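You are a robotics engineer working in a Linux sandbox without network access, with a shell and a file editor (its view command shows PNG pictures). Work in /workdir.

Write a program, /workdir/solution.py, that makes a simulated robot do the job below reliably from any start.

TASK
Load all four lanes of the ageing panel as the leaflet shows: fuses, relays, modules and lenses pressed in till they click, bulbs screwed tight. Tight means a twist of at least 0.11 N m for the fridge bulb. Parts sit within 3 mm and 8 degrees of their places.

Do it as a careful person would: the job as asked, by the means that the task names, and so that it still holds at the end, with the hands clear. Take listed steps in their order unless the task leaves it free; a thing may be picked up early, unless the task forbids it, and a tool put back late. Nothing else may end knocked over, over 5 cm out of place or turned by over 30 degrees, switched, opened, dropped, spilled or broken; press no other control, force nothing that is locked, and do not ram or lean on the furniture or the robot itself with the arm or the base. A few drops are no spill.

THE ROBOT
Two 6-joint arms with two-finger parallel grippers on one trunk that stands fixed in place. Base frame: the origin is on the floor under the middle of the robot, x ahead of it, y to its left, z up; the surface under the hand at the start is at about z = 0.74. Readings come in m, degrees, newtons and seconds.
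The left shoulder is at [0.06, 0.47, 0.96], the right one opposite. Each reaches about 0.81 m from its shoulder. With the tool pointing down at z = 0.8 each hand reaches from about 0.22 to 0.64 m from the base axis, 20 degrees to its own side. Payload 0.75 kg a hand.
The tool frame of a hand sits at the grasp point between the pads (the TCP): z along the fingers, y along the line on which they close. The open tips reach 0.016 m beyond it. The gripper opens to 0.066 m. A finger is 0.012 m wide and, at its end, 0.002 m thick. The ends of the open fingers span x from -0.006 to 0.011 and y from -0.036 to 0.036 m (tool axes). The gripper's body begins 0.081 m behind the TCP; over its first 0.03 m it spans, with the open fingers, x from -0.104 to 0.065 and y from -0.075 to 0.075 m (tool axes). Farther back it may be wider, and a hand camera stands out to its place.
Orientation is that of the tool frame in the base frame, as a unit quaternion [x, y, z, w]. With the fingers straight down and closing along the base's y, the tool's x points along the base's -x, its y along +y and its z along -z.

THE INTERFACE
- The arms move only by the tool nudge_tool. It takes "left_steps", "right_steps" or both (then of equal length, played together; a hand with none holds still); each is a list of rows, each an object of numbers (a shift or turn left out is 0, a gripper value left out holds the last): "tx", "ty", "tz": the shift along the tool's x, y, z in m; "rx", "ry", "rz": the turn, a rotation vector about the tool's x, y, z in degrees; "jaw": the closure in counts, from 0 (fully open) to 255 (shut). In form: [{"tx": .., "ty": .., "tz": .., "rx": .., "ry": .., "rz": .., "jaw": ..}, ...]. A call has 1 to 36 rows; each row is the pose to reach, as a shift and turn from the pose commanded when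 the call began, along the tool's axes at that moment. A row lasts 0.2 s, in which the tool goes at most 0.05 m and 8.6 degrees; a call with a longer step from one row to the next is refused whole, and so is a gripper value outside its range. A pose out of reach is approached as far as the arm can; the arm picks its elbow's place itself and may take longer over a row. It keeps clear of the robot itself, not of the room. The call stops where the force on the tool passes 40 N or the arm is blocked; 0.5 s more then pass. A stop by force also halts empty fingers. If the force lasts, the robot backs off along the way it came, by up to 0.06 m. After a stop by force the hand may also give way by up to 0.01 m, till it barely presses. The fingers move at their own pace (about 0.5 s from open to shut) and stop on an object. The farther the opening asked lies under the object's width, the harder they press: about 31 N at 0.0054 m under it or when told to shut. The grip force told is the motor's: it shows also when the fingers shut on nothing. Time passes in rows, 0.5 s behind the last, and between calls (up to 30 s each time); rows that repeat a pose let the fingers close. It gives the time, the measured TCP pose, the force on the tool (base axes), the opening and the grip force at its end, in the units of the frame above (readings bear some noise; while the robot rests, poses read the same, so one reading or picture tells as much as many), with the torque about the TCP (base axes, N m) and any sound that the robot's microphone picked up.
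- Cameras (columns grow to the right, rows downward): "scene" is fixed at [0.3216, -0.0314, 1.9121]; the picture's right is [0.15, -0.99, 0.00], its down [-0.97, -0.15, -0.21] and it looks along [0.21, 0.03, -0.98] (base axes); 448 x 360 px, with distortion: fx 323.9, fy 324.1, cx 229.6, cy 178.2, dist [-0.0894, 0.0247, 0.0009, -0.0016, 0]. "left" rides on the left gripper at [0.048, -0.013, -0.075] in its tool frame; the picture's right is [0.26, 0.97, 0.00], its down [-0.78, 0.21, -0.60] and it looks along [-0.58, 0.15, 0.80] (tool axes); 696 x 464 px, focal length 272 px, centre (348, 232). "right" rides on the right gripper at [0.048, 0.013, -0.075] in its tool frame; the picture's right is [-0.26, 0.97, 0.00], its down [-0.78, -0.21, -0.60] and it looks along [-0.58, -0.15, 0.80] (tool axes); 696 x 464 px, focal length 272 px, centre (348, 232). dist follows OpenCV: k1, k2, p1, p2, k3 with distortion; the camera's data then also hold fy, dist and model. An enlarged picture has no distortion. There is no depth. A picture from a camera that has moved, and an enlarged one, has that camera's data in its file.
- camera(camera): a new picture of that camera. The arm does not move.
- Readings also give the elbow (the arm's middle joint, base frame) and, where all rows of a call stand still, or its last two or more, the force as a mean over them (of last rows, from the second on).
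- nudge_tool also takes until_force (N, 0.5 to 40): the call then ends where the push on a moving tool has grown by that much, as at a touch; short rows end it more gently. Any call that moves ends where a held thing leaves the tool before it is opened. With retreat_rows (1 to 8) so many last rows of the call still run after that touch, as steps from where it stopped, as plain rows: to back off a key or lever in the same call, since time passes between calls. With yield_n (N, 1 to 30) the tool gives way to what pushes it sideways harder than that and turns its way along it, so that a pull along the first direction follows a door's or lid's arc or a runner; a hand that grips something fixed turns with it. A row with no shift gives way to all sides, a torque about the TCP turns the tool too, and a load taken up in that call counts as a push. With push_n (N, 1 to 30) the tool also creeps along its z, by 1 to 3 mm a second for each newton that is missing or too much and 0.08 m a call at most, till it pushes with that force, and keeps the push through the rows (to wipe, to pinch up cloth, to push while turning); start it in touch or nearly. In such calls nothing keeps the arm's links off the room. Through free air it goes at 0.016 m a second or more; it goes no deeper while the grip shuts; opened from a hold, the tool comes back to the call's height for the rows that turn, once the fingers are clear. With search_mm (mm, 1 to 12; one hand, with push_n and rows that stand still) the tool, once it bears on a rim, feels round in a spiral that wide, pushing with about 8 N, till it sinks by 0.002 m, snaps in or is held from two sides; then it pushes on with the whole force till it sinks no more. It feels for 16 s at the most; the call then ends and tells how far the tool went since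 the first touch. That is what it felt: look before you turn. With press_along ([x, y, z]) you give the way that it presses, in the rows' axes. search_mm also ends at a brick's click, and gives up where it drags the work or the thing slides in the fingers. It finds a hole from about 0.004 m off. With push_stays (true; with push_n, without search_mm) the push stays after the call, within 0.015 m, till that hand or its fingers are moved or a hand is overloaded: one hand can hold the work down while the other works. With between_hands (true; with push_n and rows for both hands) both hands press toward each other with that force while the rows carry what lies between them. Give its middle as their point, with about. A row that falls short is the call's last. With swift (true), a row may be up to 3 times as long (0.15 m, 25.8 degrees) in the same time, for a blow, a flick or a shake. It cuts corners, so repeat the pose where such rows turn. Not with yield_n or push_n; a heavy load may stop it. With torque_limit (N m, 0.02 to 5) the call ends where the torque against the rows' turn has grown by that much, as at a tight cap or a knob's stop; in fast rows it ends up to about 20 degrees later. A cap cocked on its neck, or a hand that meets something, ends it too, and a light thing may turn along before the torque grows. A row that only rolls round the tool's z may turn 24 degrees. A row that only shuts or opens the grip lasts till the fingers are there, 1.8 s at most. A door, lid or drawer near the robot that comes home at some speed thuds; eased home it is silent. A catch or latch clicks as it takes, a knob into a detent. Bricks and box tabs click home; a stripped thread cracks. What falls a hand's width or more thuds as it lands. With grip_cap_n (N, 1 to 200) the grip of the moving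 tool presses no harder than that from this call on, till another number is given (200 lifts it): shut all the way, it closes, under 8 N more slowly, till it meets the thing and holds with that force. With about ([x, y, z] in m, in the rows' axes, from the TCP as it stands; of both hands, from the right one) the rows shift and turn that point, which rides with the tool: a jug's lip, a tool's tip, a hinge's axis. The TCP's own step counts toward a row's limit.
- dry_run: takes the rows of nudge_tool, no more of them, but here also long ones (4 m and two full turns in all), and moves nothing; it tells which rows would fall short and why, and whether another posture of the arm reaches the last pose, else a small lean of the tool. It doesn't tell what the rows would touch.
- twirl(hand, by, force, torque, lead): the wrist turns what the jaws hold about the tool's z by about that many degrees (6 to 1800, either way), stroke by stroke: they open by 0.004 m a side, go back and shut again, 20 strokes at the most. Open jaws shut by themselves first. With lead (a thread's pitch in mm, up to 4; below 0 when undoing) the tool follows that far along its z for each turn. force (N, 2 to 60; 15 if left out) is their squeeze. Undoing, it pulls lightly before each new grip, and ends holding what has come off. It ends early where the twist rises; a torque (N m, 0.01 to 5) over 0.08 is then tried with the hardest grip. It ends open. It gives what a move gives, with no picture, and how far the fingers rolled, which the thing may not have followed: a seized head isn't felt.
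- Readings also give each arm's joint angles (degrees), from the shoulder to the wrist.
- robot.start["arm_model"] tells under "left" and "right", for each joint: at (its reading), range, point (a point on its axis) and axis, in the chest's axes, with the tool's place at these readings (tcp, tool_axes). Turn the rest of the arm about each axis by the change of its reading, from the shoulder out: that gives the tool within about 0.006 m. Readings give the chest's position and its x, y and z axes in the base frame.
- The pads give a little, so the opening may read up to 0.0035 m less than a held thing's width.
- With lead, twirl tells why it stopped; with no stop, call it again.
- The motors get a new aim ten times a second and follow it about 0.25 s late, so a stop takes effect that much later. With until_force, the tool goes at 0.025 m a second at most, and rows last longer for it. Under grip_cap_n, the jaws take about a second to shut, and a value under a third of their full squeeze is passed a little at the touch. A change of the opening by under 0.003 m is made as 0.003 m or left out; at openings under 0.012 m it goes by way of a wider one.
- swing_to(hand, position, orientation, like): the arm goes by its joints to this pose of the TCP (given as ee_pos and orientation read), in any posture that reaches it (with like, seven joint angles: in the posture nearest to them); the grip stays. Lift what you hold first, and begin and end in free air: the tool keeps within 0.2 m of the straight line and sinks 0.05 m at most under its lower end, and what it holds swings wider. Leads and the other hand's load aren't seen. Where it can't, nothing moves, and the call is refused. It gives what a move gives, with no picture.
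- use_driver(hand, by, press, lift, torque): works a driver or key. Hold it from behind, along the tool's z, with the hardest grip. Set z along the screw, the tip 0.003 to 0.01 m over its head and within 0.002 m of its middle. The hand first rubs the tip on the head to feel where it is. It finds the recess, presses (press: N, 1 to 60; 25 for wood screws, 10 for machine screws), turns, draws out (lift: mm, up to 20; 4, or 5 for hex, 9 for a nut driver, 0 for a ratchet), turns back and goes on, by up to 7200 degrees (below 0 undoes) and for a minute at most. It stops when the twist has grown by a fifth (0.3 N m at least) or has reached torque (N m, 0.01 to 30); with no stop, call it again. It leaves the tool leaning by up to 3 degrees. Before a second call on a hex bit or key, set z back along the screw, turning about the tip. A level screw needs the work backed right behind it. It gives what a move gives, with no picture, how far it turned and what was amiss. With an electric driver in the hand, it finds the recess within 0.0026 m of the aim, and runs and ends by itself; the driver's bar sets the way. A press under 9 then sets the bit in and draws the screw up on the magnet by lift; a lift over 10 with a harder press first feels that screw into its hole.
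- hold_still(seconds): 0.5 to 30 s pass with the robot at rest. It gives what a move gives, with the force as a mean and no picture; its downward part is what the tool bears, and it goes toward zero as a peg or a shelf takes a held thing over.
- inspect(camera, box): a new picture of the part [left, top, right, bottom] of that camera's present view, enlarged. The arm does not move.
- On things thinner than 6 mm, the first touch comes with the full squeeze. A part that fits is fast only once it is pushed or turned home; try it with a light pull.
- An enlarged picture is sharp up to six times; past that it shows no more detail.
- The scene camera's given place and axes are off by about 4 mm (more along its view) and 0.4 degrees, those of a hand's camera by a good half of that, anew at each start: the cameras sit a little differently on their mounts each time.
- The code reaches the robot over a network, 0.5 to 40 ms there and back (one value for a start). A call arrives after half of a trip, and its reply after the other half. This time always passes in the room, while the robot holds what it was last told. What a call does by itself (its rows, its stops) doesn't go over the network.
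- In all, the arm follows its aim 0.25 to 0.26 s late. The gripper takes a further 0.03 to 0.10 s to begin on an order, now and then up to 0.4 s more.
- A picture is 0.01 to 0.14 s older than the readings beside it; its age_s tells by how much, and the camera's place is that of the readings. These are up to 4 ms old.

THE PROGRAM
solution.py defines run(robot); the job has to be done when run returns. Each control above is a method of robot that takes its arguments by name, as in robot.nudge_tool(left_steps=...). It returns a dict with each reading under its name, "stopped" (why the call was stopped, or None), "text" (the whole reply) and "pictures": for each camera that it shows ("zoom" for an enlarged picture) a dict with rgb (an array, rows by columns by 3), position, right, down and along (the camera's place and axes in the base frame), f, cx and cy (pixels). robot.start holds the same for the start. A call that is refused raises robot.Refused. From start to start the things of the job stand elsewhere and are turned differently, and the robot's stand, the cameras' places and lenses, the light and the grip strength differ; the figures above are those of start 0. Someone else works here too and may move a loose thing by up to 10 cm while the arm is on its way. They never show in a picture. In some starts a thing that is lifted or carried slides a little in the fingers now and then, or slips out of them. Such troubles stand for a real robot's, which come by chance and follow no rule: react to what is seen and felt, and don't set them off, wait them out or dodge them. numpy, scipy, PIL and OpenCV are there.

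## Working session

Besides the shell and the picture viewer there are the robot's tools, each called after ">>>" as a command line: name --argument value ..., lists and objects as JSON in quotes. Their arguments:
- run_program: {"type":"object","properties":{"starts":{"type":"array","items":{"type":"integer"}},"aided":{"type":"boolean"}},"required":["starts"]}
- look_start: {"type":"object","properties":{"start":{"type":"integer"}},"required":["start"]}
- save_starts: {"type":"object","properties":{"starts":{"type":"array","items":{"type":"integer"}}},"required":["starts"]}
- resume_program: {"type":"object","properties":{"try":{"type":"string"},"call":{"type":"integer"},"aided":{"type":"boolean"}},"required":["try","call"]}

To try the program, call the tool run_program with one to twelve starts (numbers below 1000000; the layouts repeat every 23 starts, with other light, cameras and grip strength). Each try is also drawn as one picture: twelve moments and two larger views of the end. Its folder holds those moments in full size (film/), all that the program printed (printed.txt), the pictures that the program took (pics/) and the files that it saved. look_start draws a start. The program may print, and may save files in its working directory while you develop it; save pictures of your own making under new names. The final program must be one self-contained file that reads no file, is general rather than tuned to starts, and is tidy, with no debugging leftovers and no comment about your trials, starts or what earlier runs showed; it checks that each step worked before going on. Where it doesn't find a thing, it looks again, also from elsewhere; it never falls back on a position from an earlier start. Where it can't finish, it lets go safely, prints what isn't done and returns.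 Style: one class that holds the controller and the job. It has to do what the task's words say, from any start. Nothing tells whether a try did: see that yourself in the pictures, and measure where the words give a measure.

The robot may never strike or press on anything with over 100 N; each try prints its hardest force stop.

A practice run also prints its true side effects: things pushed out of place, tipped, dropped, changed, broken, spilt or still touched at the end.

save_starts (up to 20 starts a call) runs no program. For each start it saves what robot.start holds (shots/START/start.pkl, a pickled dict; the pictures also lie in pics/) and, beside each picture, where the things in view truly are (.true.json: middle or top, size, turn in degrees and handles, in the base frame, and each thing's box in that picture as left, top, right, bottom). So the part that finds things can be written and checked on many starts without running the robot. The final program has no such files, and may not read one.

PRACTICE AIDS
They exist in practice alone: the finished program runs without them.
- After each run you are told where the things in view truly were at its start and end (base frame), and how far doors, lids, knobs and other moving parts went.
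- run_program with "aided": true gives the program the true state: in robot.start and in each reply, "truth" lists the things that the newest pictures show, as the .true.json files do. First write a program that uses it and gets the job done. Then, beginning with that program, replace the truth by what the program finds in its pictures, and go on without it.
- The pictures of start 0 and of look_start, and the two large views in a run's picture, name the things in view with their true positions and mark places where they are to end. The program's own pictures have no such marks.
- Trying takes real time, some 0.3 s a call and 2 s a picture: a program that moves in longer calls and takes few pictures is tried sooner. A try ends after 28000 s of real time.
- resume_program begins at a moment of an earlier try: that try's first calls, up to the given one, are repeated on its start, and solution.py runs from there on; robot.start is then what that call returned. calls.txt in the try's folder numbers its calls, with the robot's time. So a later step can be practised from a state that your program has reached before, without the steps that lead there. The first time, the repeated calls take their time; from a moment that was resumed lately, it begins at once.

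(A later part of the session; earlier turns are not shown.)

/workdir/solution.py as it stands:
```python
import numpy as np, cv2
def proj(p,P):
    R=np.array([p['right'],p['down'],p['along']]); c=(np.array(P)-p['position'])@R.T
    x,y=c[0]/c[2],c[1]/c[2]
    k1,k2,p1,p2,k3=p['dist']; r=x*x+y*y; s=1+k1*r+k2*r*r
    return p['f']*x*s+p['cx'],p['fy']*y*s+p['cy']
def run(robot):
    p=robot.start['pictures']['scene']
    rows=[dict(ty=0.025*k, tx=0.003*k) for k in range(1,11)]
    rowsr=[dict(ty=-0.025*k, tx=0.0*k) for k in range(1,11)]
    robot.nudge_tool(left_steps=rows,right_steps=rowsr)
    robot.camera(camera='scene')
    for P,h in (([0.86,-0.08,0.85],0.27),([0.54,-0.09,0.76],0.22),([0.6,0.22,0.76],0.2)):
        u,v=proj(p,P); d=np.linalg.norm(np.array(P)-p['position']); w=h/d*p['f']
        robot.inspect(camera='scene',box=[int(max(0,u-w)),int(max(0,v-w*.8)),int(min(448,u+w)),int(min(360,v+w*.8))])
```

View /workdir/v/a.png

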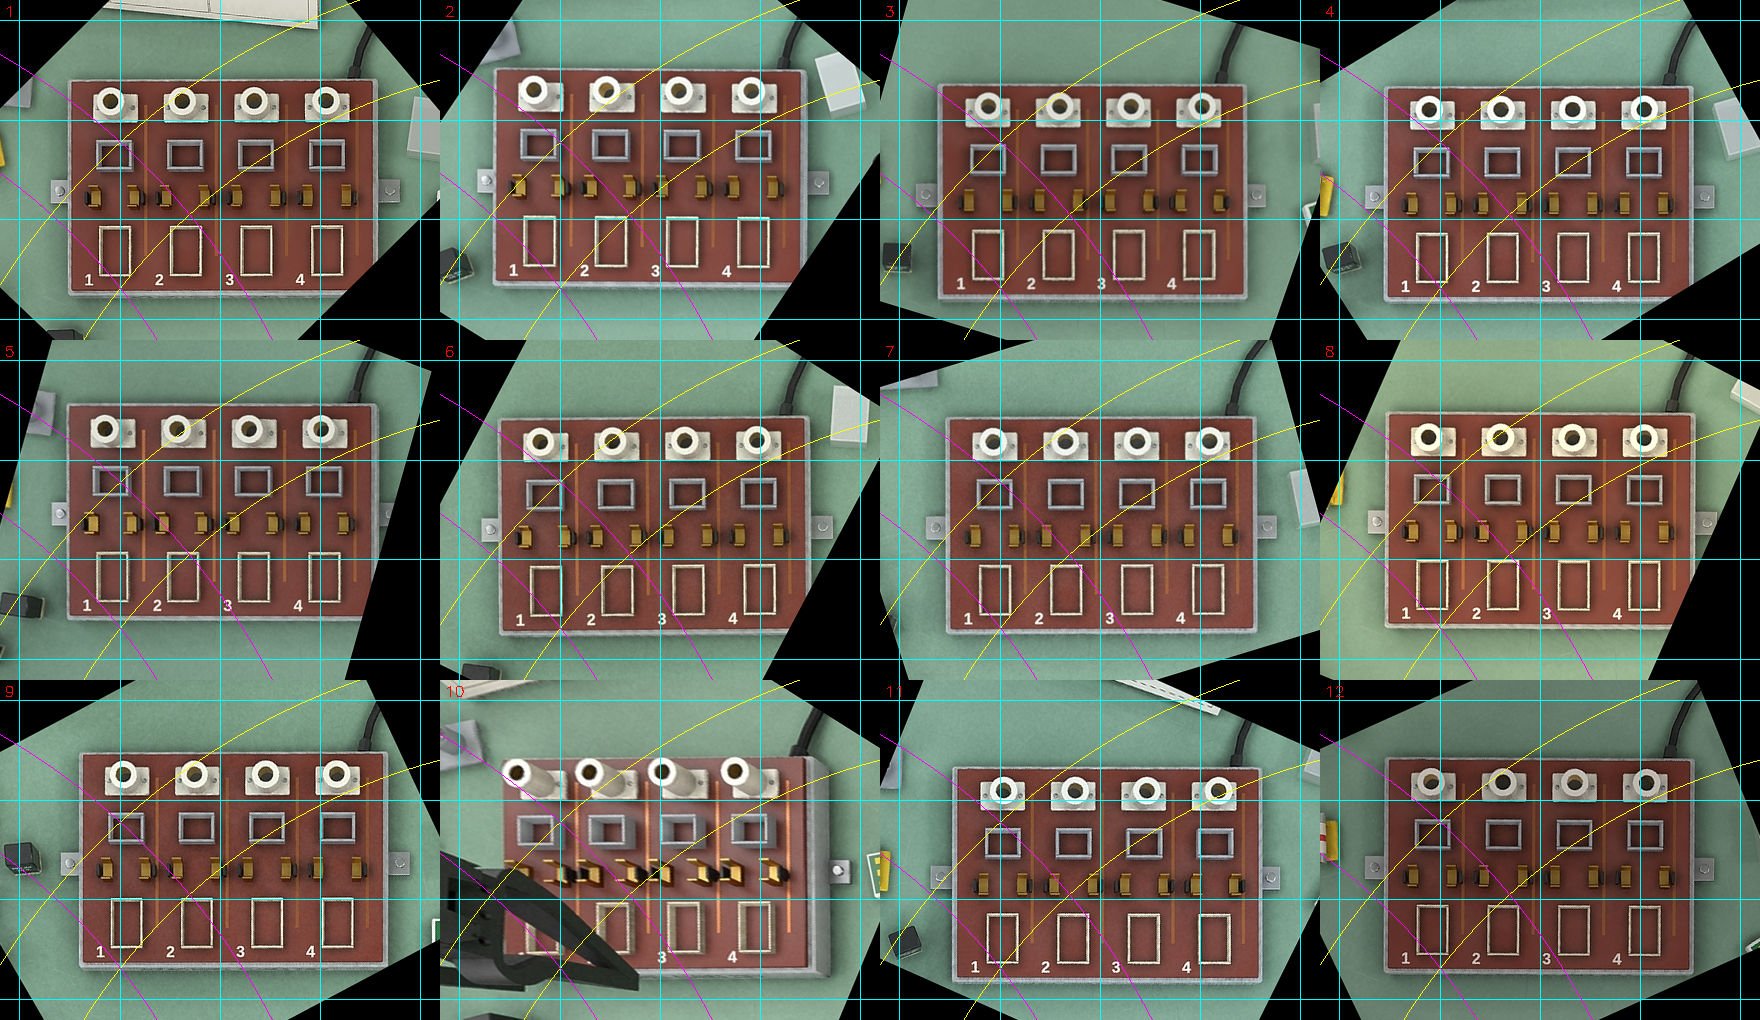

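View /workdir/v/b.png

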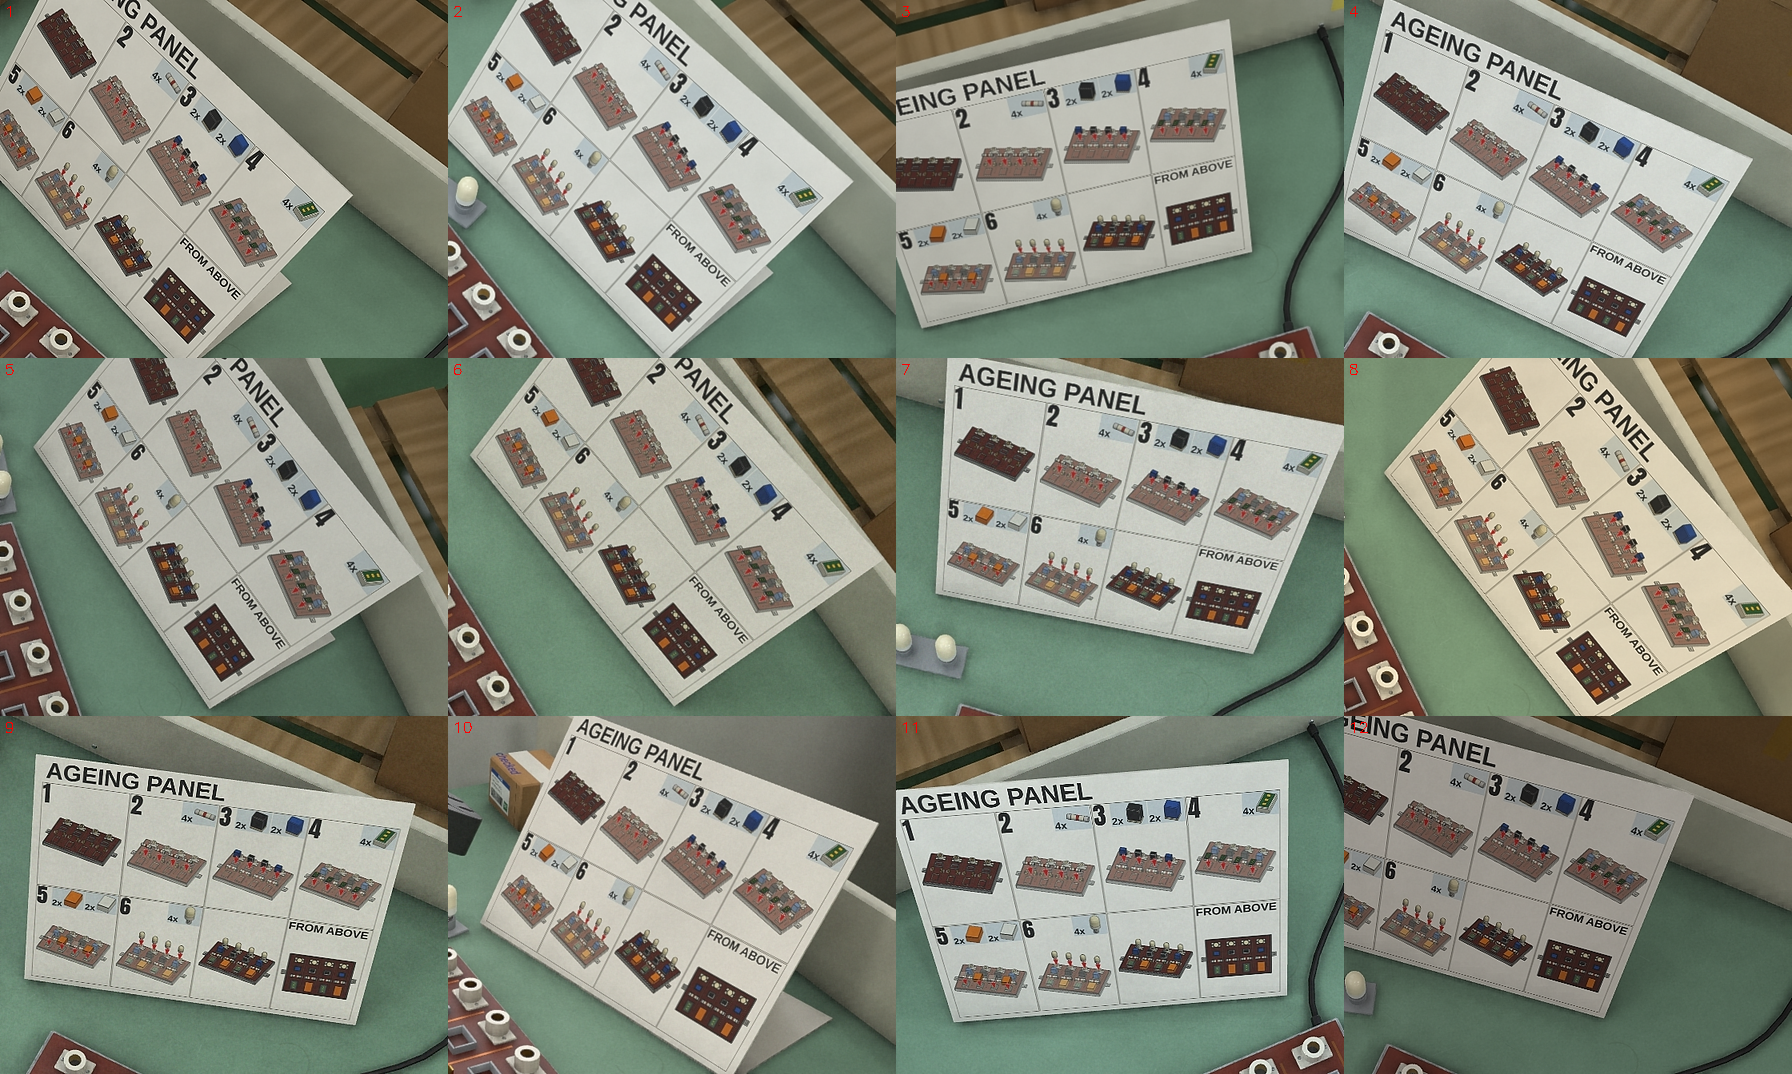

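```bash
cd /workdir; cat > dev/kin.py <<'E'
import numpy as np, cv2, pickle, time
from scipy.spatial.transform import Rotation as Rot
np.set_printoptions(precision=4,suppress=True,linewidth=200)
SIDE={'left':-1.0,'right':1.0}
UP=np.hypot(0.3,0.05955); BEND=np.arctan2(0.05955,0.3); FORE=0.3; HAND=0.1997
LO=np.radians([-175,-104,2,-175,-105,-175]); HI=np.radians([175,70,178,175,126,175])
def rx(a): c,s=np.cos(a),np.sin(a); return np.array([[1,0,0],[0,c,-s],[0,s,c]])
def ry(a): c,s=np.cos(a),np.sin(a); return np.array([[c,0,s],[0,1,0],[-s,0,c]])
def rz(a): c,s=np.cos(a),np.sin(a); return np.array([[c,-s,0],[s,c,0],[0,0,1]])
def pose(R=None,p=(0,0,0)):
    T=np.eye(4); T[:3,3]=p
    if R is not None: T[:3,:3]=R
    return T
def inv(T): return pose(T[:3,:3].T,-T[:3,:3].T@T[:3,3])
def rotvec(R): return Rot.from_matrix(R).as_rotvec()
def rotm(v): return Rot.from_rotvec(v).as_matrix()
def shoulder(h): return np.array([0.06,-0.47*SIDE[h],0.96])
def fk(h,q,jac=False):
    s=SIDE[h]; S=shoulder(h); R1=rz(s*q[0])
    E=S+R1@ry(q[1]+BEND)@[0,0,UP]; R3=R1@ry(q[1]+q[2]); W=E+R3[:,2]*FORE
    R4=R3@rz(s*q[3]); R=R4@ry(q[4])@rz(s*q[5]); p=W+R[:,2]*HAND
    T=pose(R,p)
    if not jac: return T
    ax=[np.array([0,0,s]),R1[:,1],R1[:,1],s*R3[:,2],R4[:,1],s*R[:,2]]; pt=[S,S,E,W,W,W]
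    return T,np.array([np.r_[np.cross(a,p-o),a] for a,o in zip(ax,pt)]).T
def ik(h,T,flip=False):
    s=SIDE[h]; d=T[:3,3]-T[:3,2]*HAND-shoulder(h); L=np.linalg.norm(d)
    az=np.arctan2(d[1],d[0]); el=np.arctan2(np.hypot(d[0],d[1]),d[2])
    c=(L*L-UP*UP-FORE*FORE)/(2*UP*FORE)
    if abs(c)>1: return None
    b=np.arccos(c); a=el-np.arctan2(FORE*np.sin(b),UP+FORE*np.cos(b))
    M=(rz(az)@ry(a+b)).T@T[:3,:3]
    q5=np.arccos(np.clip(M[2,2],-1,1)); q4=np.arctan2(M[1,2],M[0,2]); q6=np.arctan2(M[2,1],-M[2,0])
    if flip: q5=-q5; q4-=np.pi*np.sign(q4); q6-=np.pi*np.sign(q6)
    return np.array([s*az,a-BEND,b+BEND,s*q4,q5,s*q6])
def read_pose(r,h): return pose(Rot.from_quat(r[h+'_orientation']).as_matrix(),r[h+'_ee_pos'])
def read_q(r,h): return np.radians(np.array(r[h+'_joint angles'])[[0,1,3,4,5,6]])
DOWN=np.diag([-1.,1,-1])
def tool(p,yaw=0,lean=0):
    return pose(rz(np.radians(yaw))@ry(-np.radians(lean))@DOWN,p)
E
cat > dev/t3.py <<'E'
import sys; sys.path.insert(0,'dev')
from kin import *
for i in range(6):
    s=pickle.load(open(f'shots/{i}/start.pkl','rb'))
    for h in ('left','right'):
        m=s['arm_model'][h]; q=np.radians(np.array(m['at'])[[0,1,3,4,5,6]])
        T=fk(h,q); Tr=read_pose(s,h)
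        print(h,(T[:3,3]-[0,0,.96]-m['tcp'])*1e3,(T[:3,3]-Tr[:3,3])*1e3,np.degrees(rotvec(T[:3,:3]@Tr[:3,:3].T)),np.degrees(ik(h,Tr)-q))
        p=s['pictures'][h]; C=pose(np.array([p['right'],p['down'],p['along']]).T,p['position']); X=inv(Tr)@C
        print('   cam',X[:3,3],X[:3,0],X[:3,2])
E
python3 dev/t3.py
cat > dev/exp_base.py <<'E'
LOG=[]
class Dev:
    def __init__(s,robot):
        s.robot=robot; s.r=robot.start; s.cmd={h:read_pose(s.r,h) for h in SIDE}
    def call(s,name,**k):
        r=getattr(s.robot,name)(**k)
        if 'left_ee_pos' in r: s.r=r
        LOG.append((name,k,{a:b for a,b in r.items() if a!='pictures'},{h:s.cmd[h].copy() for h in SIDE},{c:{a:b for a,b in p.items() if a!='rgb'} for c,p in r.get('pictures',{}).items()}))
        return r
    def swing(s,h,T):
        s.cmd[h]=T.copy()
        q=np.degrees(ik(h,T))
        return s.call('swing_to',hand=h,position=list(T[:3,3]),orientation=list(Rot.from_matrix(T[:3,:3]).as_quat()),like=[q[0],q[1],0,*q[2:]])
    def rows(s,h,Ts,jaw=None):
        out=[]
        for T in Ts:
            D=inv(s.cmd[h])@T; v=np.degrees(rotvec(D[:3,:3]))
            row=dict(zip(('tx','ty','tz','rx','ry','rz'),map(float,np.r_[D[:3,3],v])))
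            if jaw is not None: row['jaw']=jaw
            out.append(row)
        return out
    def path(s,h,Ts,jaw=None,**k):
        rows=s.rows(h,Ts,jaw); s.cmd[h]=Ts[-1].copy()
        return s.call('nudge_tool',**{h+'_steps':rows},**k)
    def move(s,h,T,step=0.02,ang=6,hold=1,**k):
        A=s.cmd[h]; v=rotvec(T[:3,:3]@A[:3,:3].T); d=T[:3,3]-A[:3,3]
        n=int(max(1,np.ceil(np.linalg.norm(d)/step),np.ceil(np.degrees(np.linalg.norm(v))/ang)))
        Ts=[pose(rotm(v*i/n)@A[:3,:3],A[:3,3]+d*i/n) for i in range(1,n+1)]+[T]*hold
        while Ts:
            r=s.path(h,Ts[:36],**k); Ts=Ts[36:]
        return r
    def show(s,h,tag=''):
        T=read_pose(s.r,h); C=s.cmd[h]
        dq=np.degrees(ik(h,T)-ik(h,C)) if ik(h,T) is not None and ik(h,C) is not None else None
        print(tag,'t',s.r['time'],'dp',np.round((T[:3,3]-C[:3,3])*1e3,1),'dq',None if dq is None else np.round(dq,2),'F',s.r[h+'_force'],s.r[h+'_moment'],s.r['stopped'])
def save(): pickle.dump(LOG,open('log.pkl','wb'))
E
cat > dev/e1.py <<'E'
def run(robot):
    d=Dev(robot); h='right'
    t0=time.time()
    r=d.swing(h,tool([0.48,-0.15,0.88],0,10)); print(r['text']); d.show(h); print(time.time()-t0)
    r=d.move(h,d.cmd[h]); print(r['text'], r['pictures'].keys()); d.show(h); print(time.time()-t0)
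    r=d.call('hold_still',seconds=2); d.show(h); print(time.time()-t0)
    r=d.call('camera',camera=h); print(r['text'],r.keys()); print(time.time()-t0)
    T0=d.cmd[h].copy()
    for ax in (0,1,2):
        for k in [1,2,3,4,6,8,10,8,6,4,2,0,-2,-4,-6,-8,-4,0]:
            T=T0.copy(); T[ax,3]+=k*1e-3
            d.move(h,T); d.show(h,f'ax{ax} {k}')
    print(time.time()-t0)
    save()
E
cat dev/kin.py dev/exp_base.py dev/e1.py > solution.py
```

```text
left [-0.0259  0.0528 -0.0095] [ 0.0741  0.0528 -0.0095] [ 0.0298  0.0709 -0.0436] [ 0.0304 -0.0488  0.0629 -0.0347 -0.0822  0.0732]
   cam [ 0.0486 -0.0128 -0.0751] [ 0.2564  0.9666 -0.0014] [-0.5758  0.1539  0.803 ]
right [-0.1154 -0.0431  0.0874] [-0.0154  0.2569  0.1874] [-0.0353  0.0746 -0.0168] [ 0.0033 -0.1033  0.1836 -0.048  -0.1479 -0.0195]
   cam [ 0.048   0.0137 -0.0753] [-0.2566  0.9664  0.0002] [-0.576 -0.153  0.803]
left [-0.023  -0.0064  0.0582] [0.077  0.0936 0.1582] [-0.0188  0.0124 -0.0775] [ 0.0252  0.0078  0.0189 -0.0207 -0.0231  0.1051]
   cam [ 0.0474 -0.0135 -0.0752] [0.2555 0.9668 0.0011] [-0.5782  0.1518  0.8016]
right [-0.0866  0.0195  0.1017] [-0.2866  0.0195  0.2017] [ 0.0341  0.0859 -0.0318] [ 0.0097  0.0181  0.0124 -0.0892 -0.057  -0.0125]
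   cam [ 0.0484  0.0122 -0.0755] [-0.2573  0.9663 -0.0001] [-0.5767 -0.1536  0.8024]
left [-0.0876  0.0245  0.0416] [-0.0876  0.2245  0.1416] [0.0391 0.1069 0.0003] [ 0.0396 -0.023   0.0566 -0.0568 -0.1319  0.0386]
   cam [ 0.0469 -0.0131 -0.0753] [ 0.2571  0.9664 -0.0021] [-0.5758  0.1548  0.8027]
right [-0.0375 -0.0098  0.0815] [ 0.0625  0.1902 -0.0185] [-0.0057  0.067   0.0558] [ 0.0131 -0.0722  0.1041 -0.0485 -0.0775  0.0721]
   cam [ 0.0477  0.0123 -0.0753] [-0.2553  0.9669 -0.0007] [-0.5766 -0.1516  0.8028]
left [-0.0686  0.0419  0.0156] [0.1314 0.0419 0.1156] [-0.0057  0.0294 -0.0447] [ 0.0299 -0.0183  0.0475 -0.0254 -0.0434  0.0761]
   cam [ 0.0485 -0.0139 -0.0755] [0.2561 0.9666 0.001 ] [-0.5773  0.1522  0.8023]
right [-0.0605  0.0334  0.0445] [-0.0605 -0.1666 -0.0555] [0.0265 0.0566 0.0457] [ 0.037   0.0247 -0.0449 -0.0595  0.0051  0.0786]
   cam [ 0.0485  0.0125 -0.0753] [-0.256   0.9667  0.0002] [-0.577  -0.1529  0.8022]
left [-0.0897 -0.0055  0.061 ] [ 0.0103 -0.0055  0.161 ] [-0.0491  0.1125 -0.0232] [ 0.0575 -0.0183  0.0575 -0.1225 -0.0524  0.0615]
   cam [ 0.0462 -0.0129 -0.0754] [ 0.257   0.9664 -0.    ] [-0.5748  0.1528  0.8039]
right [-0.0832  0.0129  0.0274] [ 0.1168 -0.1871  0.1274] [-0.0094  0.097   0.0087] [ 0.0627 -0.0224  0.056  -0.079  -0.0898  0.0636]
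   cam [ 0.0472  0.0117 -0.0753] [-0.256   0.9666  0.0004] [-0.5751 -0.1526  0.8037]
left [-0.111   0.0207  0.068 ] [-0.111   0.2207  0.168 ] [ 0.0712  0.0635 -0.0093] [ 0.009  -0.0178  0.0572 -0.0055 -0.1346  0.0182]
   cam [ 0.0474 -0.0138 -0.0752] [ 0.2571  0.9664 -0.0018] [-0.5772  0.155   0.8018]
right [-0.0587  0.0219  0.0865] [-0.1587  0.1219  0.0865] [-0.0536  0.1195  0.0485] [ 0.0015 -0.0806  0.135  -0.0608 -0.1702  0.0547]
   cam [ 0.0483  0.0124 -0.0754] [-0.256   0.9667  0.0006] [-0.5767 -0.1531  0.8024]
```

>>> run_program --starts '[0]' --aided true

```text
start 0: the program ran to its end; ended at 55 s after 58 calls; force stops 0; side effects: none; picture: runs/006_start0/film.png
truly, at the start (base frame, m): banded fuse middle [0.544, 0.303, 0.753], turned 12.0 degrees; banded fuse middle [0.556, 0.247, 0.753], turned 12.0 degrees; banded fuse middle [0.567, 0.192, 0.753], turned 12.0 degrees; banded fuse middle [0.579, 0.133, 0.753], turned 12.0 degrees; blue relay middle [0.349, 0.263, 0.758], turned -117.0 degrees; black relay middle [0.361, 0.069, 0.758], turned -86.0 degrees; black relay middle [0.352, 0.02, 0.758], turned -123.0 degrees; blue relay middle [0.471, 0.199, 0.758], turned -109.0 degrees; chip module middle [0.446, -0.334, 0.746], turned -121.0 degrees; chip module middle [0.511, -0.371, 0.746], turned -100.0 degrees; chip module middle [0.393, -0.405, 0.746], turned -88.0 degrees; chip module middle [0.421, -0.515, 0.746], turned -80.0 degrees; clear lens middle [0.584, -0.338, 0.751], turned -86.0 degrees; orange lens middle [0.683, -0.37, 0.751], turned -106.0 degrees; clear lens middle [0.587, -0.444, 0.751], turned -91.0 degrees; orange lens middle [0.662, -0.528, 0.751], turned -76.0 degrees
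truly, at the end (base frame, m): banded fuse middle [0.544, 0.303, 0.753], turned 12.0 degrees; banded fuse middle [0.556, 0.247, 0.753], turned 12.0 degrees; banded fuse middle [0.567, 0.192, 0.753], turned 12.0 degrees; banded fuse middle [0.579, 0.133, 0.753], turned 12.0 degrees; blue relay middle [0.349, 0.263, 0.758], turned -117.0 degrees; black relay middle [0.361, 0.069, 0.758], turned -86.0 degrees; black relay middle [0.352, 0.02, 0.758], turned -123.0 degrees; blue relay middle [0.471, 0.199, 0.758], turned -109.0 degrees; chip module middle [0.446, -0.334, 0.746], turned -121.0 degrees; chip module middle [0.511, -0.371, 0.746], turned -100.0 degrees; chip module middle [0.393, -0.405, 0.746], turned -88.0 degrees; chip module middle [0.421, -0.515, 0.746], turned -80.0 degrees; clear lens middle [0.584, -0.338, 0.751], turned -86.0 degrees; orange lens middle [0.683, -0.37, 0.751], turned -106.0 degrees; clear lens middle [0.587, -0.444, 0.751], turned -91.0 degrees; orange lens middle [0.662, -0.528, 0.751], turned -76.0 degrees
.36  0.11] F [8.6, 6.8, -1.9] [-0.13, 0.16, -0.01] None
ax1 -4 t 37.4 dp [ -3.7  -4.7 -17.4] dq [-0.13  1.59  0.53 -0.03  0.15 -0.24] F [-0.4, -1.3, -2.9] [0.09, -0.13, 0.01] None
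ax1 0 t 38.3 dp [ -2.3  -4.7 -13.1] dq [-0.28  1.11  0.53  0.14  0.05 -0.37] F [-3.8, -4.4, -1.4] [0.11, -0.17, 0.07] None
ax2 1 t 39.2 dp [ -2.5  -4.8 -13.7] dq [-0.27  1.21  0.46  0.13  0.19 -0.36] F [-3.5, -3.3, -1.8] [0.11, -0.2, 0.06] None
ax2 2 t 40.1 dp [ -2.8  -4.8 -14.4] dq [-0.22  1.16  0.71  0.03 -0.09 -0.24] F [-2.8, -2.5, -1.8] [0.13, -0.17, 0.09] None
ax2 3 t 41.1 dp [ -3.   -5.1 -15.2] dq [-0.23  1.25  0.7   0.02 -0.01 -0.24] F [-4.0, -2.3, -2.3] [0.12, -0.15, 0.04] None
ax2 4 t 42.0 dp [ -3.2  -5.2 -16. ] dq [-0.25  1.32  0.73  0.09 -0.01 -0.17] F [-2.0, -1.0, -2.5] [0.11, -0.15, 0.04] None
ax2 6 t 42.9 dp [ -3.3  -5.1 -17.3] dq [-0.2   1.44  0.77 -0.01 -0.1  -0.18] F [-2.5, -2.4, -2.1] [0.12, -0.14, 0.04] None
ax2 8 t 43.8 dp [ -3.3  -5.2 -18. ] dq [-0.2   1.58  0.66 -0.03  0.04 -0.06] F [-2.0, -1.7, -3.3] [0.17, -0.2, 0.05] None
ax2 10 t 44.9 dp [ -3.1  -5.1 -18.1] dq [-0.2   1.61  0.62 -0.03  0.05 -0.07] F [-1.1, -1.2, -2.3] [0.12, -0.15, 0.04] None
ax2 8 t 45.8 dp [ -3.1  -5.  -15.9] dq [-0.19  1.48  0.41 -0.01  0.39 -0.11] F [0.4, 1.4, -1.1] [-0.09, 0.04, 0.0] None
ax2 6 t 46.7 dp [ -2.4  -3.9 -13.7] dq [-0.19  1.42  0.07  0.12  0.54 -0.18] F [3.9, 3.3, 0.2] [-0.17, 0.1, -0.02] None
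ax2 4 t 47.6 dp [ -1.9  -3.6 -12.7] dq [-0.21  1.26  0.18  0.14  0.27 -0.2 ] F [5.7, 4.0, 0.0] [-0.15, 0.15, -0.01] None
ax2 2 t 48.6 dp [ -1.7  -3.3 -10.9] dq [-0.17  1.16  0.01  0.07  0.46 -0.16] F [3.2, 1.9, 0.8] [-0.17, 0.16, -0.02] None
ax2 0 t 49.5 dp [-1.7 -3.2 -9.6] dq [-0.17  0.98  0.08  0.08  0.41 -0.17] F [4.5, 3.0, 1.6] [-0.14, 0.17, -0.01] None
ax2 -2 t 50.4 dp [-1.3 -2.7 -7.7] dq [-0.16  0.87 -0.09  0.11  0.53 -0.19] F [0.0, 0.3, 1.4] [-0.13, 0.16, -0.04] None
ax2 -4 t 51.4 dp [-0.5 -2.  -5.8] dq [-0.17  0.73 -0.22  0.14  0.46 -0.23] F [1.6, 1.4, 2.9] [-0.12, 0.17, -0.01] None
ax2 -6 t 52.3 dp [-0.2 -1.5 -4.5] dq [-0.16  0.64 -0.31  0.17  0.48 -0.35] F [1.1, 0.8, 3.8] [-0.12, 0.21, -0.02] None
ax2 -8 t 53.2 dp [-0.5 -1.7 -4. ] dq [-0.19  0.49 -0.13  0.27  0.38 -0.42] F [0.1, 0.7, 3.3] [-0.12, 0.2, -0.01] None
ax2 -4 t 54.1 dp [-0.9 -2.  -8.2] dq [-0.18  0.79  0.16  0.22 -0.06 -0.33] F [-2.8, -3.0, 0.2] [0.13, -0.14, 0.03] None
ax2 0 t 55.1 dp [ -2.3  -3.6 -11.8] dq [-0.16  1.1   0.29  0.05  0.23 -0.11] F [-3.9, -3.7, -2.1] [0.13, -0.14, 0.03] None
26.925178289413452
```

```bash
cd /workdir; d=$(ls -d runs/* | tail -1); ls $d $d/pics | head -30; cat $d/printed.txt | cut -c1-260
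```

```text
runs/006_start0:
calls.txt
film
film.png
log.pkl
pics
printed.txt
solution.py

runs/006_start0/pics:
000_left.json
000_left.png
000_right.json
000_right.png
000_scene.json
000_scene.png
004_right.json
004_right.png
time: 1.4
left_ee_pos: [0.3142, 0.1622, 1.0554]
left_orientation: [0.001, 1.0, 0.006, -0.004]
left_force: [-0.8, 1.1, -0.1]
left_moment: [0.01, -0.03, 0.0]
left_grip_width: 0.0661
left_grip_force: 0.1
left_joint angles: [50.5, 8.3, 0.0, 80.3, 0.0, 92.2, 50.3]
left_elbow: [0.125, 0.391, 1.2479]
right_ee_pos: [0.4789, -0.1516, 0.8764]
right_orientation: [0.003, 0.997, -0.004, 0.08]
right_force: [0.9, 0.2, 2.6]
right_moment: [-0.1, 0.2, 0.0]
right_grip_width: 0.0661
right_grip_force: 0.1
right_joint angles: [39.6, 34.6, 0.0, 74.9, -6.9, 64.0, 42.6]
right_elbow: [0.229, -0.3301, 1.1731]
chest position: [-0.0, 0.0, 0.9599]
chest axes: [[1.0, 0.0, 0.0], [0.0, 1.0, 0.0], [0.0, 0.0, 1.0]]
 t 1.4 dp [-1.1 -1.6 -3.6] dq [-0.12  0.49 -0.24  0.22  0.67  0.11] F [0.9, 0.2, 2.6] [-0.1, 0.2, 0.0] None
0.7316348552703857
time: 2.3
left_ee_pos: [0.3142, 0.1622, 1.0554]
left_orientation: [0.001, 1.0, 0.006, -0.004]
left_force: [-0.3, 0.6, 0.7]
left_mean force: [-0.76, 0.85, -0.63]
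left_moment: [-0.01, -0.04, 0.02]
left_grip_width: 0.0661
left_grip_force: 0.0
left_joint angles: [50.5, 8.3, 0.0, 80.3, 0.0, 92.2, 50.3]
left_elbow: [0.125, 0.391, 1.2479]
right_ee_pos: [0.4789, -0.1515, 0.8759]
right_orientation: [0.003, 0.997, -0.004, 0.08]
right_force: [0.1, -0.2, 1.8]
right_mean force: [0.49, 0.43, 2.78]
right_moment: [-0.08, 0.19, -0.04]
right_grip_width: 0.0661
right_grip_force: 0.0
right_joint angles: [39.6, 34.6, 0.0, 74.9, -6.9, 63.9, 42.5]
right_elbow: [0.229, -0.3301, 1.1731]
right joints allow a turn about the tool's z of: [130.0, -210.0]
chest position: [-0.0, 0.0, 0.9599]
chest axes: [[1.0, 0.0, 0.0], [0.0, 1.0, 0.0], [0.0, 0.0, 1.0]] dict_keys([])
 t 2.3 dp [-1.1 -1.5 -4.1] dq [-0.11  0.54 -0.22  0.22  0.61  0.13] F [0.1, -0.2, 1.8] [-0.08, 0.19, -0.04] None
1.1903536319732666
 t 4.9 dp [-1.5 -1.6 -4.6] dq [-0.09  0.5  -0.04  0.22  0.47  0.05] F [-0.3, -0.2, 2.1] [-0.07, 0.16, -0.04] None
2.2907631397247314
taken dict_keys(['stopped', 'text', 'taken', 'truth', 'pictures'])
2.87553334236145
ax0 1 t 5.8 dp [-2.6 -1.6 -5. ] dq [-0.04  0.41  0.18  0.29  0.42 -0.03] F [-2.2, -2.0, 2.0] [0.01, 0.05, -0.06] None
ax0 2 t 6.8 dp [-3.5 -1.8 -6.7] dq [0.07 0.47 0.42 0.07 0.29 0.19] F [-5.5, -3.7, 0.6] [0.02, 0.01, 0.0] None
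ax0 3 t 7.7 dp [-4.6 -1.8 -7.3] dq [0.15 0.34 0.78 0.05 0.07 0.19] F [-6.4, -5.1, -0.3] [0.11, -0.13, 0.0] None
ax0 4 t 8.6 dp [-3.3 -1.3 -6.9] dq [ 0.1   0.56  0.29  0.08  0.32 -0.02] F [-7.7, -5.0, 0.4] [0.13, -0.16, 0.0] None
ax0 6 t 9.5 dp [-4.1 -0.6 -7.7] dq [0.22 0.58 0.41 0.05 0.19 0.13] F [-6.6, -5.6, 0.3] [0.15, -0.17, 0.01] None
ax0 8 t 10.5 dp [-4.2 -0.9 -7.8] dq [0.2  0.53 0.52 0.05 0.13 0.11] F [-7.0, -6.3, -0.5] [0.15, -0.18, 0.03] None
ax0 10 t 11.4 dp [-4.3 -1.5 -7.6] dq [ 0.19  0.47  0.58 -0.05  0.2   0.14] F [-8.2, -5.4, -0.1] [0.12, -0.19, 0.01] None
ax0 8 t 12.3 dp [-2.2 -1.5 -7.6] dq [ 0.04  0.8  -0.   -0.01  0.44 -0.06] F [-1.9, -0.8, 1.3] [-0.02, -0.01, 0.0] None
ax0 6 t 13.2 dp [-1.4 -2.3 -9.4] dq [-0.11  1.12 -0.22  0.08  0.57 -0.24] F [4.1, 3.1, 0.8] [-0.16, 0.18, -0.02] None
ax0 4 t 14.2 dp [ -1.2  -3.2 -12.5] dq [-0.19  1.47 -0.25  0.05  0.57 -0.17] F [4.4, 4.2, -0.7] [-0.08, 0.13, -0.03] None
ax0 2 t 15.1 dp [ -1.9  -3.5 -15.2] dq [-0.19  1.69 -0.1   0.11  0.45 -0.17] F [5.8, 4.3, 0.1] [-0.09, 0.16, -0.04] None
ax0 0 t 16.0 dp [ -2.8  -3.6 -18. ] dq [-0.16  1.91  0.05  0.17  0.32 -0.13] F [7.5, 6.4, -0.6] [-0.14, 0.19, -0.01] None
ax0 -2 t 17.0 dp [ -2.5  -3.6 -19.2] dq [-0.2   2.21 -0.25  0.26  0.57 -0.24] F [8.5, 6.6, -1.4] [-0.07, 0.18, -0.06] None
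ax0 -4 t 17.9 dp [ -1.8  -3.4 -19.8] dq [-0.21  2.44 -0.53  0.18  0.7  -0.21] F [9.1, 6.9, -1.6] [-0.1, 0.2, -0.04] None
ax0 -6 t 18.8 dp [ -2.3  -3.9 -19.9] dq [-0.21  2.31 -0.27  0.18  0.56 -0.21] F [9.1, 6.9, -2.3] [-0.1, 0.19, -0.05] None
ax0 -8 t 19.7 dp [ -2.   -4.  -19.3] dq [-0.25  2.3  -0.36  0.2   0.66 -0.26] F [8.6, 7.6, -1.5] [-0.12, 0.2, -0.03] None
ax0 -4 t 20.7 dp [ -4.9  -2.9 -17.7] dq [ 0.05  1.67  0.45  0.16  0.19 -0.02] F [-2.0, -0.8, -1.8] [0.13, -0.11, 0.0] None
ax0 0 t 21.6 dp [ -4.9  -1.7 -12.5] dq [0.2  1.   0.63 0.01 0.04 0.17] F [-4.7, -4.1, -1.5] [0.13, -0.13, 0.04] None
ax1 1 t 22.5 dp [ -4.   -2.  -11.3] dq [0.1  0.9  0.56 0.04 0.03 0.05] F [-5.4, -4.4, 0.0] [0.12, -0.13, 0.02] None
ax1 2 t 23.4 dp [ -4.   -3.  -11.1] dq [ 0.02  0.76  0.77  0.04 -0.04  0.09] F [-4.6, -4.0, -0.9] [0.17, -0.14, 0.03] None
ax1 3 t 24.4 dp [ -3.7  -3.8 -10.7] dq [-0.08  0.68  0.84  0.05 -0.03 -0.01] F [-5.6, -4.3, -0.3] [0.14, -0.13, 0.03] None
ax1 4 t 25.3 dp [-2.5 -3.8 -8.5] dq [-0.17  0.59  0.55  0.09  0.16 -0.15] F [-6.9, -5.2, -0.2] [0.12, -0.16, 0.02] None
ax1 6 t 26.2 dp [-2.7 -4.4 -7.9] dq [-0.24  0.39  0.79  0.2   0.04 -0.26] F [-7.0, -6.7, -0.8] [0.12, -0.14, 0.05] None
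ax1 8 t 27.1 dp [-2.2 -3.7 -7.8] dq [-0.22  0.54  0.49  0.21  0.19 -0.25] F [-8.0, -6.8, -1.1] [0.18, -0.15, 0.04] None
ax1 10 t 28.1 dp [-2.6 -3.8 -8.7] dq [-0.2   0.53  0.7   0.2   0.   -0.2 ] F [-7.5, -5.5, 0.1] [0.19, -0.12, 0.04] None
ax1 8 t 29.0 dp [-2.8 -1.5 -8.7] dq [ 0.02  0.8   0.21  0.18  0.23 -0.01] F [-3.7, -3.5, 0.5] [0.12, -0.06, -0.03] None
ax1 6 t 29.9 dp [-2.9  0.2 -9.1] dq [ 0.2   1.08 -0.21  0.07  0.47  0.2 ] F [2.8, 2.5, 1.2] [-0.14, 0.16, -0.04] None
ax1 4 t 30.9 dp [ -3.5  -0.2 -11.6] dq [ 0.22  1.33 -0.16  0.04  0.5   0.13] F [4.5, 4.2, 1.4] [-0.11, 0.19, -0.02] None
ax1 2 t 31.8 dp [ -3.1  -0.5 -12.9] dq [ 0.14  1.5  -0.22  0.12  0.46  0.14] F [4.8, 4.4, 0.3] [-0.13, 0.14, -0.04] None
ax1 0 t 32.7 dp [ -4.3  -1.7 -16.6] dq [0.14 1.76 0.05 0.06 0.42 0.08] F [7.0, 5.6, -0.3] [-0.16, 0.15, -0.05] None
ax1 -2 t 33.6 dp [ -4.6  -1.9 -18.8] dq [0.16 1.96 0.14 0.03 0.3  0.13] F [7.4, 7.1, -1.3] [-0.14, 0.15, -0.02] None
ax1 -4 t 34.6 dp [ -5.4  -1.5 -19.4] dq [0.26 2.04 0.12 0.01 0.4  0.12] F [8.3, 8.0, -2.1] [-0.18, 0.13, -0.01] None
ax1 -6 t 35.5 dp [ -5.1  -1.9 -20.1] dq [ 0.2   2.09  0.18 -0.    0.29  0.08] F [8.5, 7.6, -1.4] [-0.16, 0.14, -0.05] None
ax1 -8 t 36.4 dp [ -5.2  -1.6 -19.7] dq [ 0.24  2.09  0.12 -0.01  0.36  0.11] F [8.6, 6.8, -1.9] [-0.13, 0.16, -0.01] None
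ax1 -4 t 37.4 dp [ -3.7  -4.7 -17.4] dq [-0.13  1.59  0.53 -0.03  0.15 -0.24] F [-0.4, -1.3, -2.9] [0.09, -0.13, 0.01] None
ax1 0 t 38.3 dp [ -2.3  -4.7 -13.1] dq [-0.28  1.11  0.53  0.14  0.05 -0.37] F [-3.8, -4.4, -1.4] [0.11, -0.17, 0.07] None
ax2 1 t 39.2 dp [ -2.5  -4.8 -13.7] dq [-0.27  1.21  0.46  0.13  0.19 -0.36] F [-3.5, -3.3, -1.8] [0.11, -0.2, 0.06] None
ax2 2 t 40.1 dp [ -2.8  -4.8 -14.4] dq [-0.22  1.16  0.71  0.03 -0.09 -0.24] F [-2.8, -2.5, -1.8] [0.13, -0.17, 0.09] None
ax2 3 t 41.1 dp [ -3.   -5.1 -15.2] dq [-0.23  1.25  0.7   0.02 -0.01 -0.24] F [-4.0, -2.3, -2.3] [0.12, -0.15, 0.04] None
ax2 4 t 42.0 dp [ -3.2  -5.2 -16. ] dq [-0.25  1.32  0.73  0.09 -0.01 -0.17] F [-2.0, -1.0, -2.5] [0.11, -0.15, 0.04] None
ax2 6 t 42.9 dp [ -3.3  -5.1 -17.3] dq [-0.2   1.44  0.77 -0.01 -0.1  -0.18] F [-2.5, -2.4, -2.1] [0.12, -0.14, 0.04] None
ax2 8 t 43.8 dp [ -3.3  -5.2 -18. ] dq [-0.2   1.58  0.66 -0.03  0.04 -0.06] F [-2.0, -1.7, -3.3] [0.17, -0.2, 0.05] None
ax2 10 t 44.9 dp [ -3.1  -5.1 -18.1] dq [-0.2   1.61  0.62 -0.03  0.05 -0.07] F [-1.1, -1.2, -2.3] [0.12, -0.15, 0.04] None
ax2 8 t 45.8 dp [ -3.1  -5.  -15.9] dq [-0.19  1.48  0.41 -0.01  0.39 -0.11] F [0.4, 1.4, -1.1] [-0.09, 0.04, 0.0] None
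ax2 6 t 46.7 dp [ -2.4  -3.9 -13.7] dq [-0.19  1.42  0.07  0.12  0.54 -0.18] F [3.9, 3.3, 0.2] [-0.17, 0.1, -0.02] None
ax2 4 t 47.6 dp [ -1.9  -3.6 -12.7] dq [-0.21  1.26  0.18  0.14  0.27 -0.2 ] F [5.7, 4.0, 0.0] [-0.15, 0.15, -0.01] None
ax2 2 t 48.6 dp [ -1.7  -3.3 -10.9] dq [-0.17  1.16  0.01  0.07  0.46 -0.16] F [3.2, 1.9, 0.8] [-0.17, 0.16, -0.02] None
ax2 0 t 49.5 dp [-1.7 -3.2 -9.6] dq [-0.17  0.98  0.08  0.08  0.41 -0.17] F [4.5, 3.0, 1.6] [-0.14, 0.17, -0.01] None
ax2 -2 t 50.4 dp [-1.3 -2.7 -7.7] dq [-0.16  0.87 -0.09  0.11  0.53 -0.19] F [0.0, 0.3, 1.4] [-0.13, 0.16, -0.04] None
ax2 -4 t 51.4 dp [-0.5 -2.  -5.8] dq [-0.17  0.73 -0.22  0.14  0.46 -0.23] F [1.6, 1.4, 2.9] [-0.12, 0.17, -0.01] None
ax2 -6 t 52.3 dp [-0.2 -1.5 -4.5] dq [-0.16  0.64 -0.31  0.17  0.48 -0.35] F [1.1, 0.8, 3.8] [-0.12, 0.21, -0.02] None
ax2 -8 t 53.2 dp [-0.5 -1.7 -4. ] dq [-0.19  0.49 -0.13  0.27  0.38 -0.42] F [0.1, 0.7, 3.3] [-0.12, 0.2, -0.01] None
ax2 -4 t 54.1 dp [-0.9 -2.  -8.2] dq [-0.18  0.79  0.16  0.22 -0.06 -0.33] F [-2.8, -3.0, 0.2] [0.13, -0.14, 0.03] None
ax2 0 t 55.1 dp [ -2.3  -3.6 -11.8] dq [-0.16  1.1   0.29  0.05  0.23 -0.11] F [-3.9, -3.7, -2.1] [0.13, -0.14, 0.03] None
26.925178289413452
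```

View /workdir/runs/006_start0/pics/004_right.png

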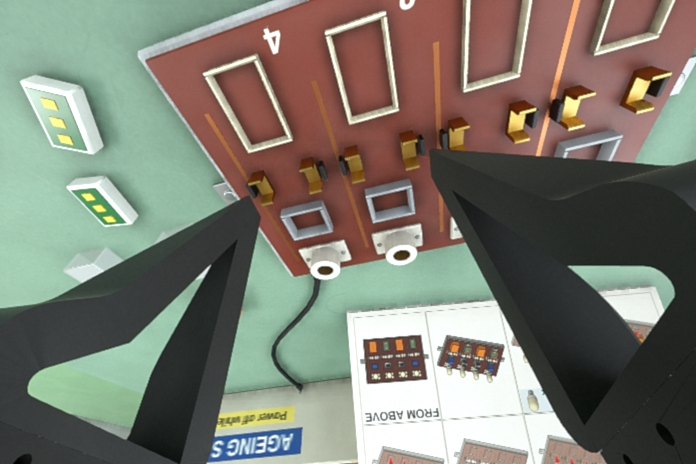

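```bash
cd /workdir; cat > dev/e2.py <<'E'
def tiles(d,h,n=2):
    d.call('camera',camera=h)
    w,H=696//n,464//n
    for j in range(n):
        for i in range(n):
            d.call('inspect',camera=h,box=[i*w,j*H,(i+1)*w,(j+1)*H])
def run(robot):
    d=Dev(robot); h='right'
    d.swing('left',tool([0.3,0.45,1.0],0,0))
    d.swing(h,tool([0.3,-0.45,1.0],0,0))
    for box in ([210,152,262,194],[254,158,306,200],[207,185,259,227],[251,190,303,232],[138,128,206,186]):
        d.call('inspect',camera='scene',box=box)
    for T in (tool([0.50,-0.2,0.83],0,0),tool([0.54,-0.17,0.83],0,35),tool([0.53,-0.16,0.83],90,30),tool([0.6,-0.2,0.84],30,45)):
        d.swing(h,pose(T[:3,:3],T[:3,3]+[0,0,0.07])); d.move(h,T,hold=3)
        d.call('camera',camera=h)
        d.call('inspect',camera=h,box=[232,100,464,255])
        d.call('inspect',camera=h,box=[232,230,464,385])
        d.move(h,pose(T[:3,:3],T[:3,3]+[0,0,0.07]))
    d.swing(h,tool([0.46,-0.36,0.86],0,20))
    d.move(h,tool([0.46,-0.34,0.80],0,20),hold=3); d.call('camera',camera=h); d.call('inspect',camera=h,box=[232,60,464,215])
    d.move(h,tool([0.58,-0.34,0.80],0,20),hold=3); d.call('camera',camera=h); d.call('inspect',camera=h,box=[232,60,464,215])
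    h='left'
    d.swing(h,tool([0.62,0.22,0.90],0,45))
    d.move(h,tool([0.62,0.22,0.85],0,45),hold=3); r=d.call('camera',camera=h); print(r['truth']); r=d.call('inspect',camera=h,box=[232,100,464,255]); print(r['truth'])
    d.move(h,tool([0.46,0.2,0.82],0,35),hold=3); d.call('camera',camera=h); d.call('inspect',camera=h,box=[232,40,464,195])
    d.move(h,tool([0.35,0.06,0.82],0,35),hold=3); d.call('camera',camera=h); d.call('inspect',camera=h,box=[232,40,464,195])
    d.move(h,tool([0.35,0.06,0.9],0,35),hold=3)
    for jaw in (0,64,128,192,255):
        r=d.path(h,[d.cmd[h]]*3,jaw=jaw); print(jaw,r['left_grip_width'],r['left_grip_force']); d.call('camera',camera=h)
    save()
E
cat dev/kin.py dev/exp_base.py dev/e2.py > solution.py
```

```text
(no output)
```

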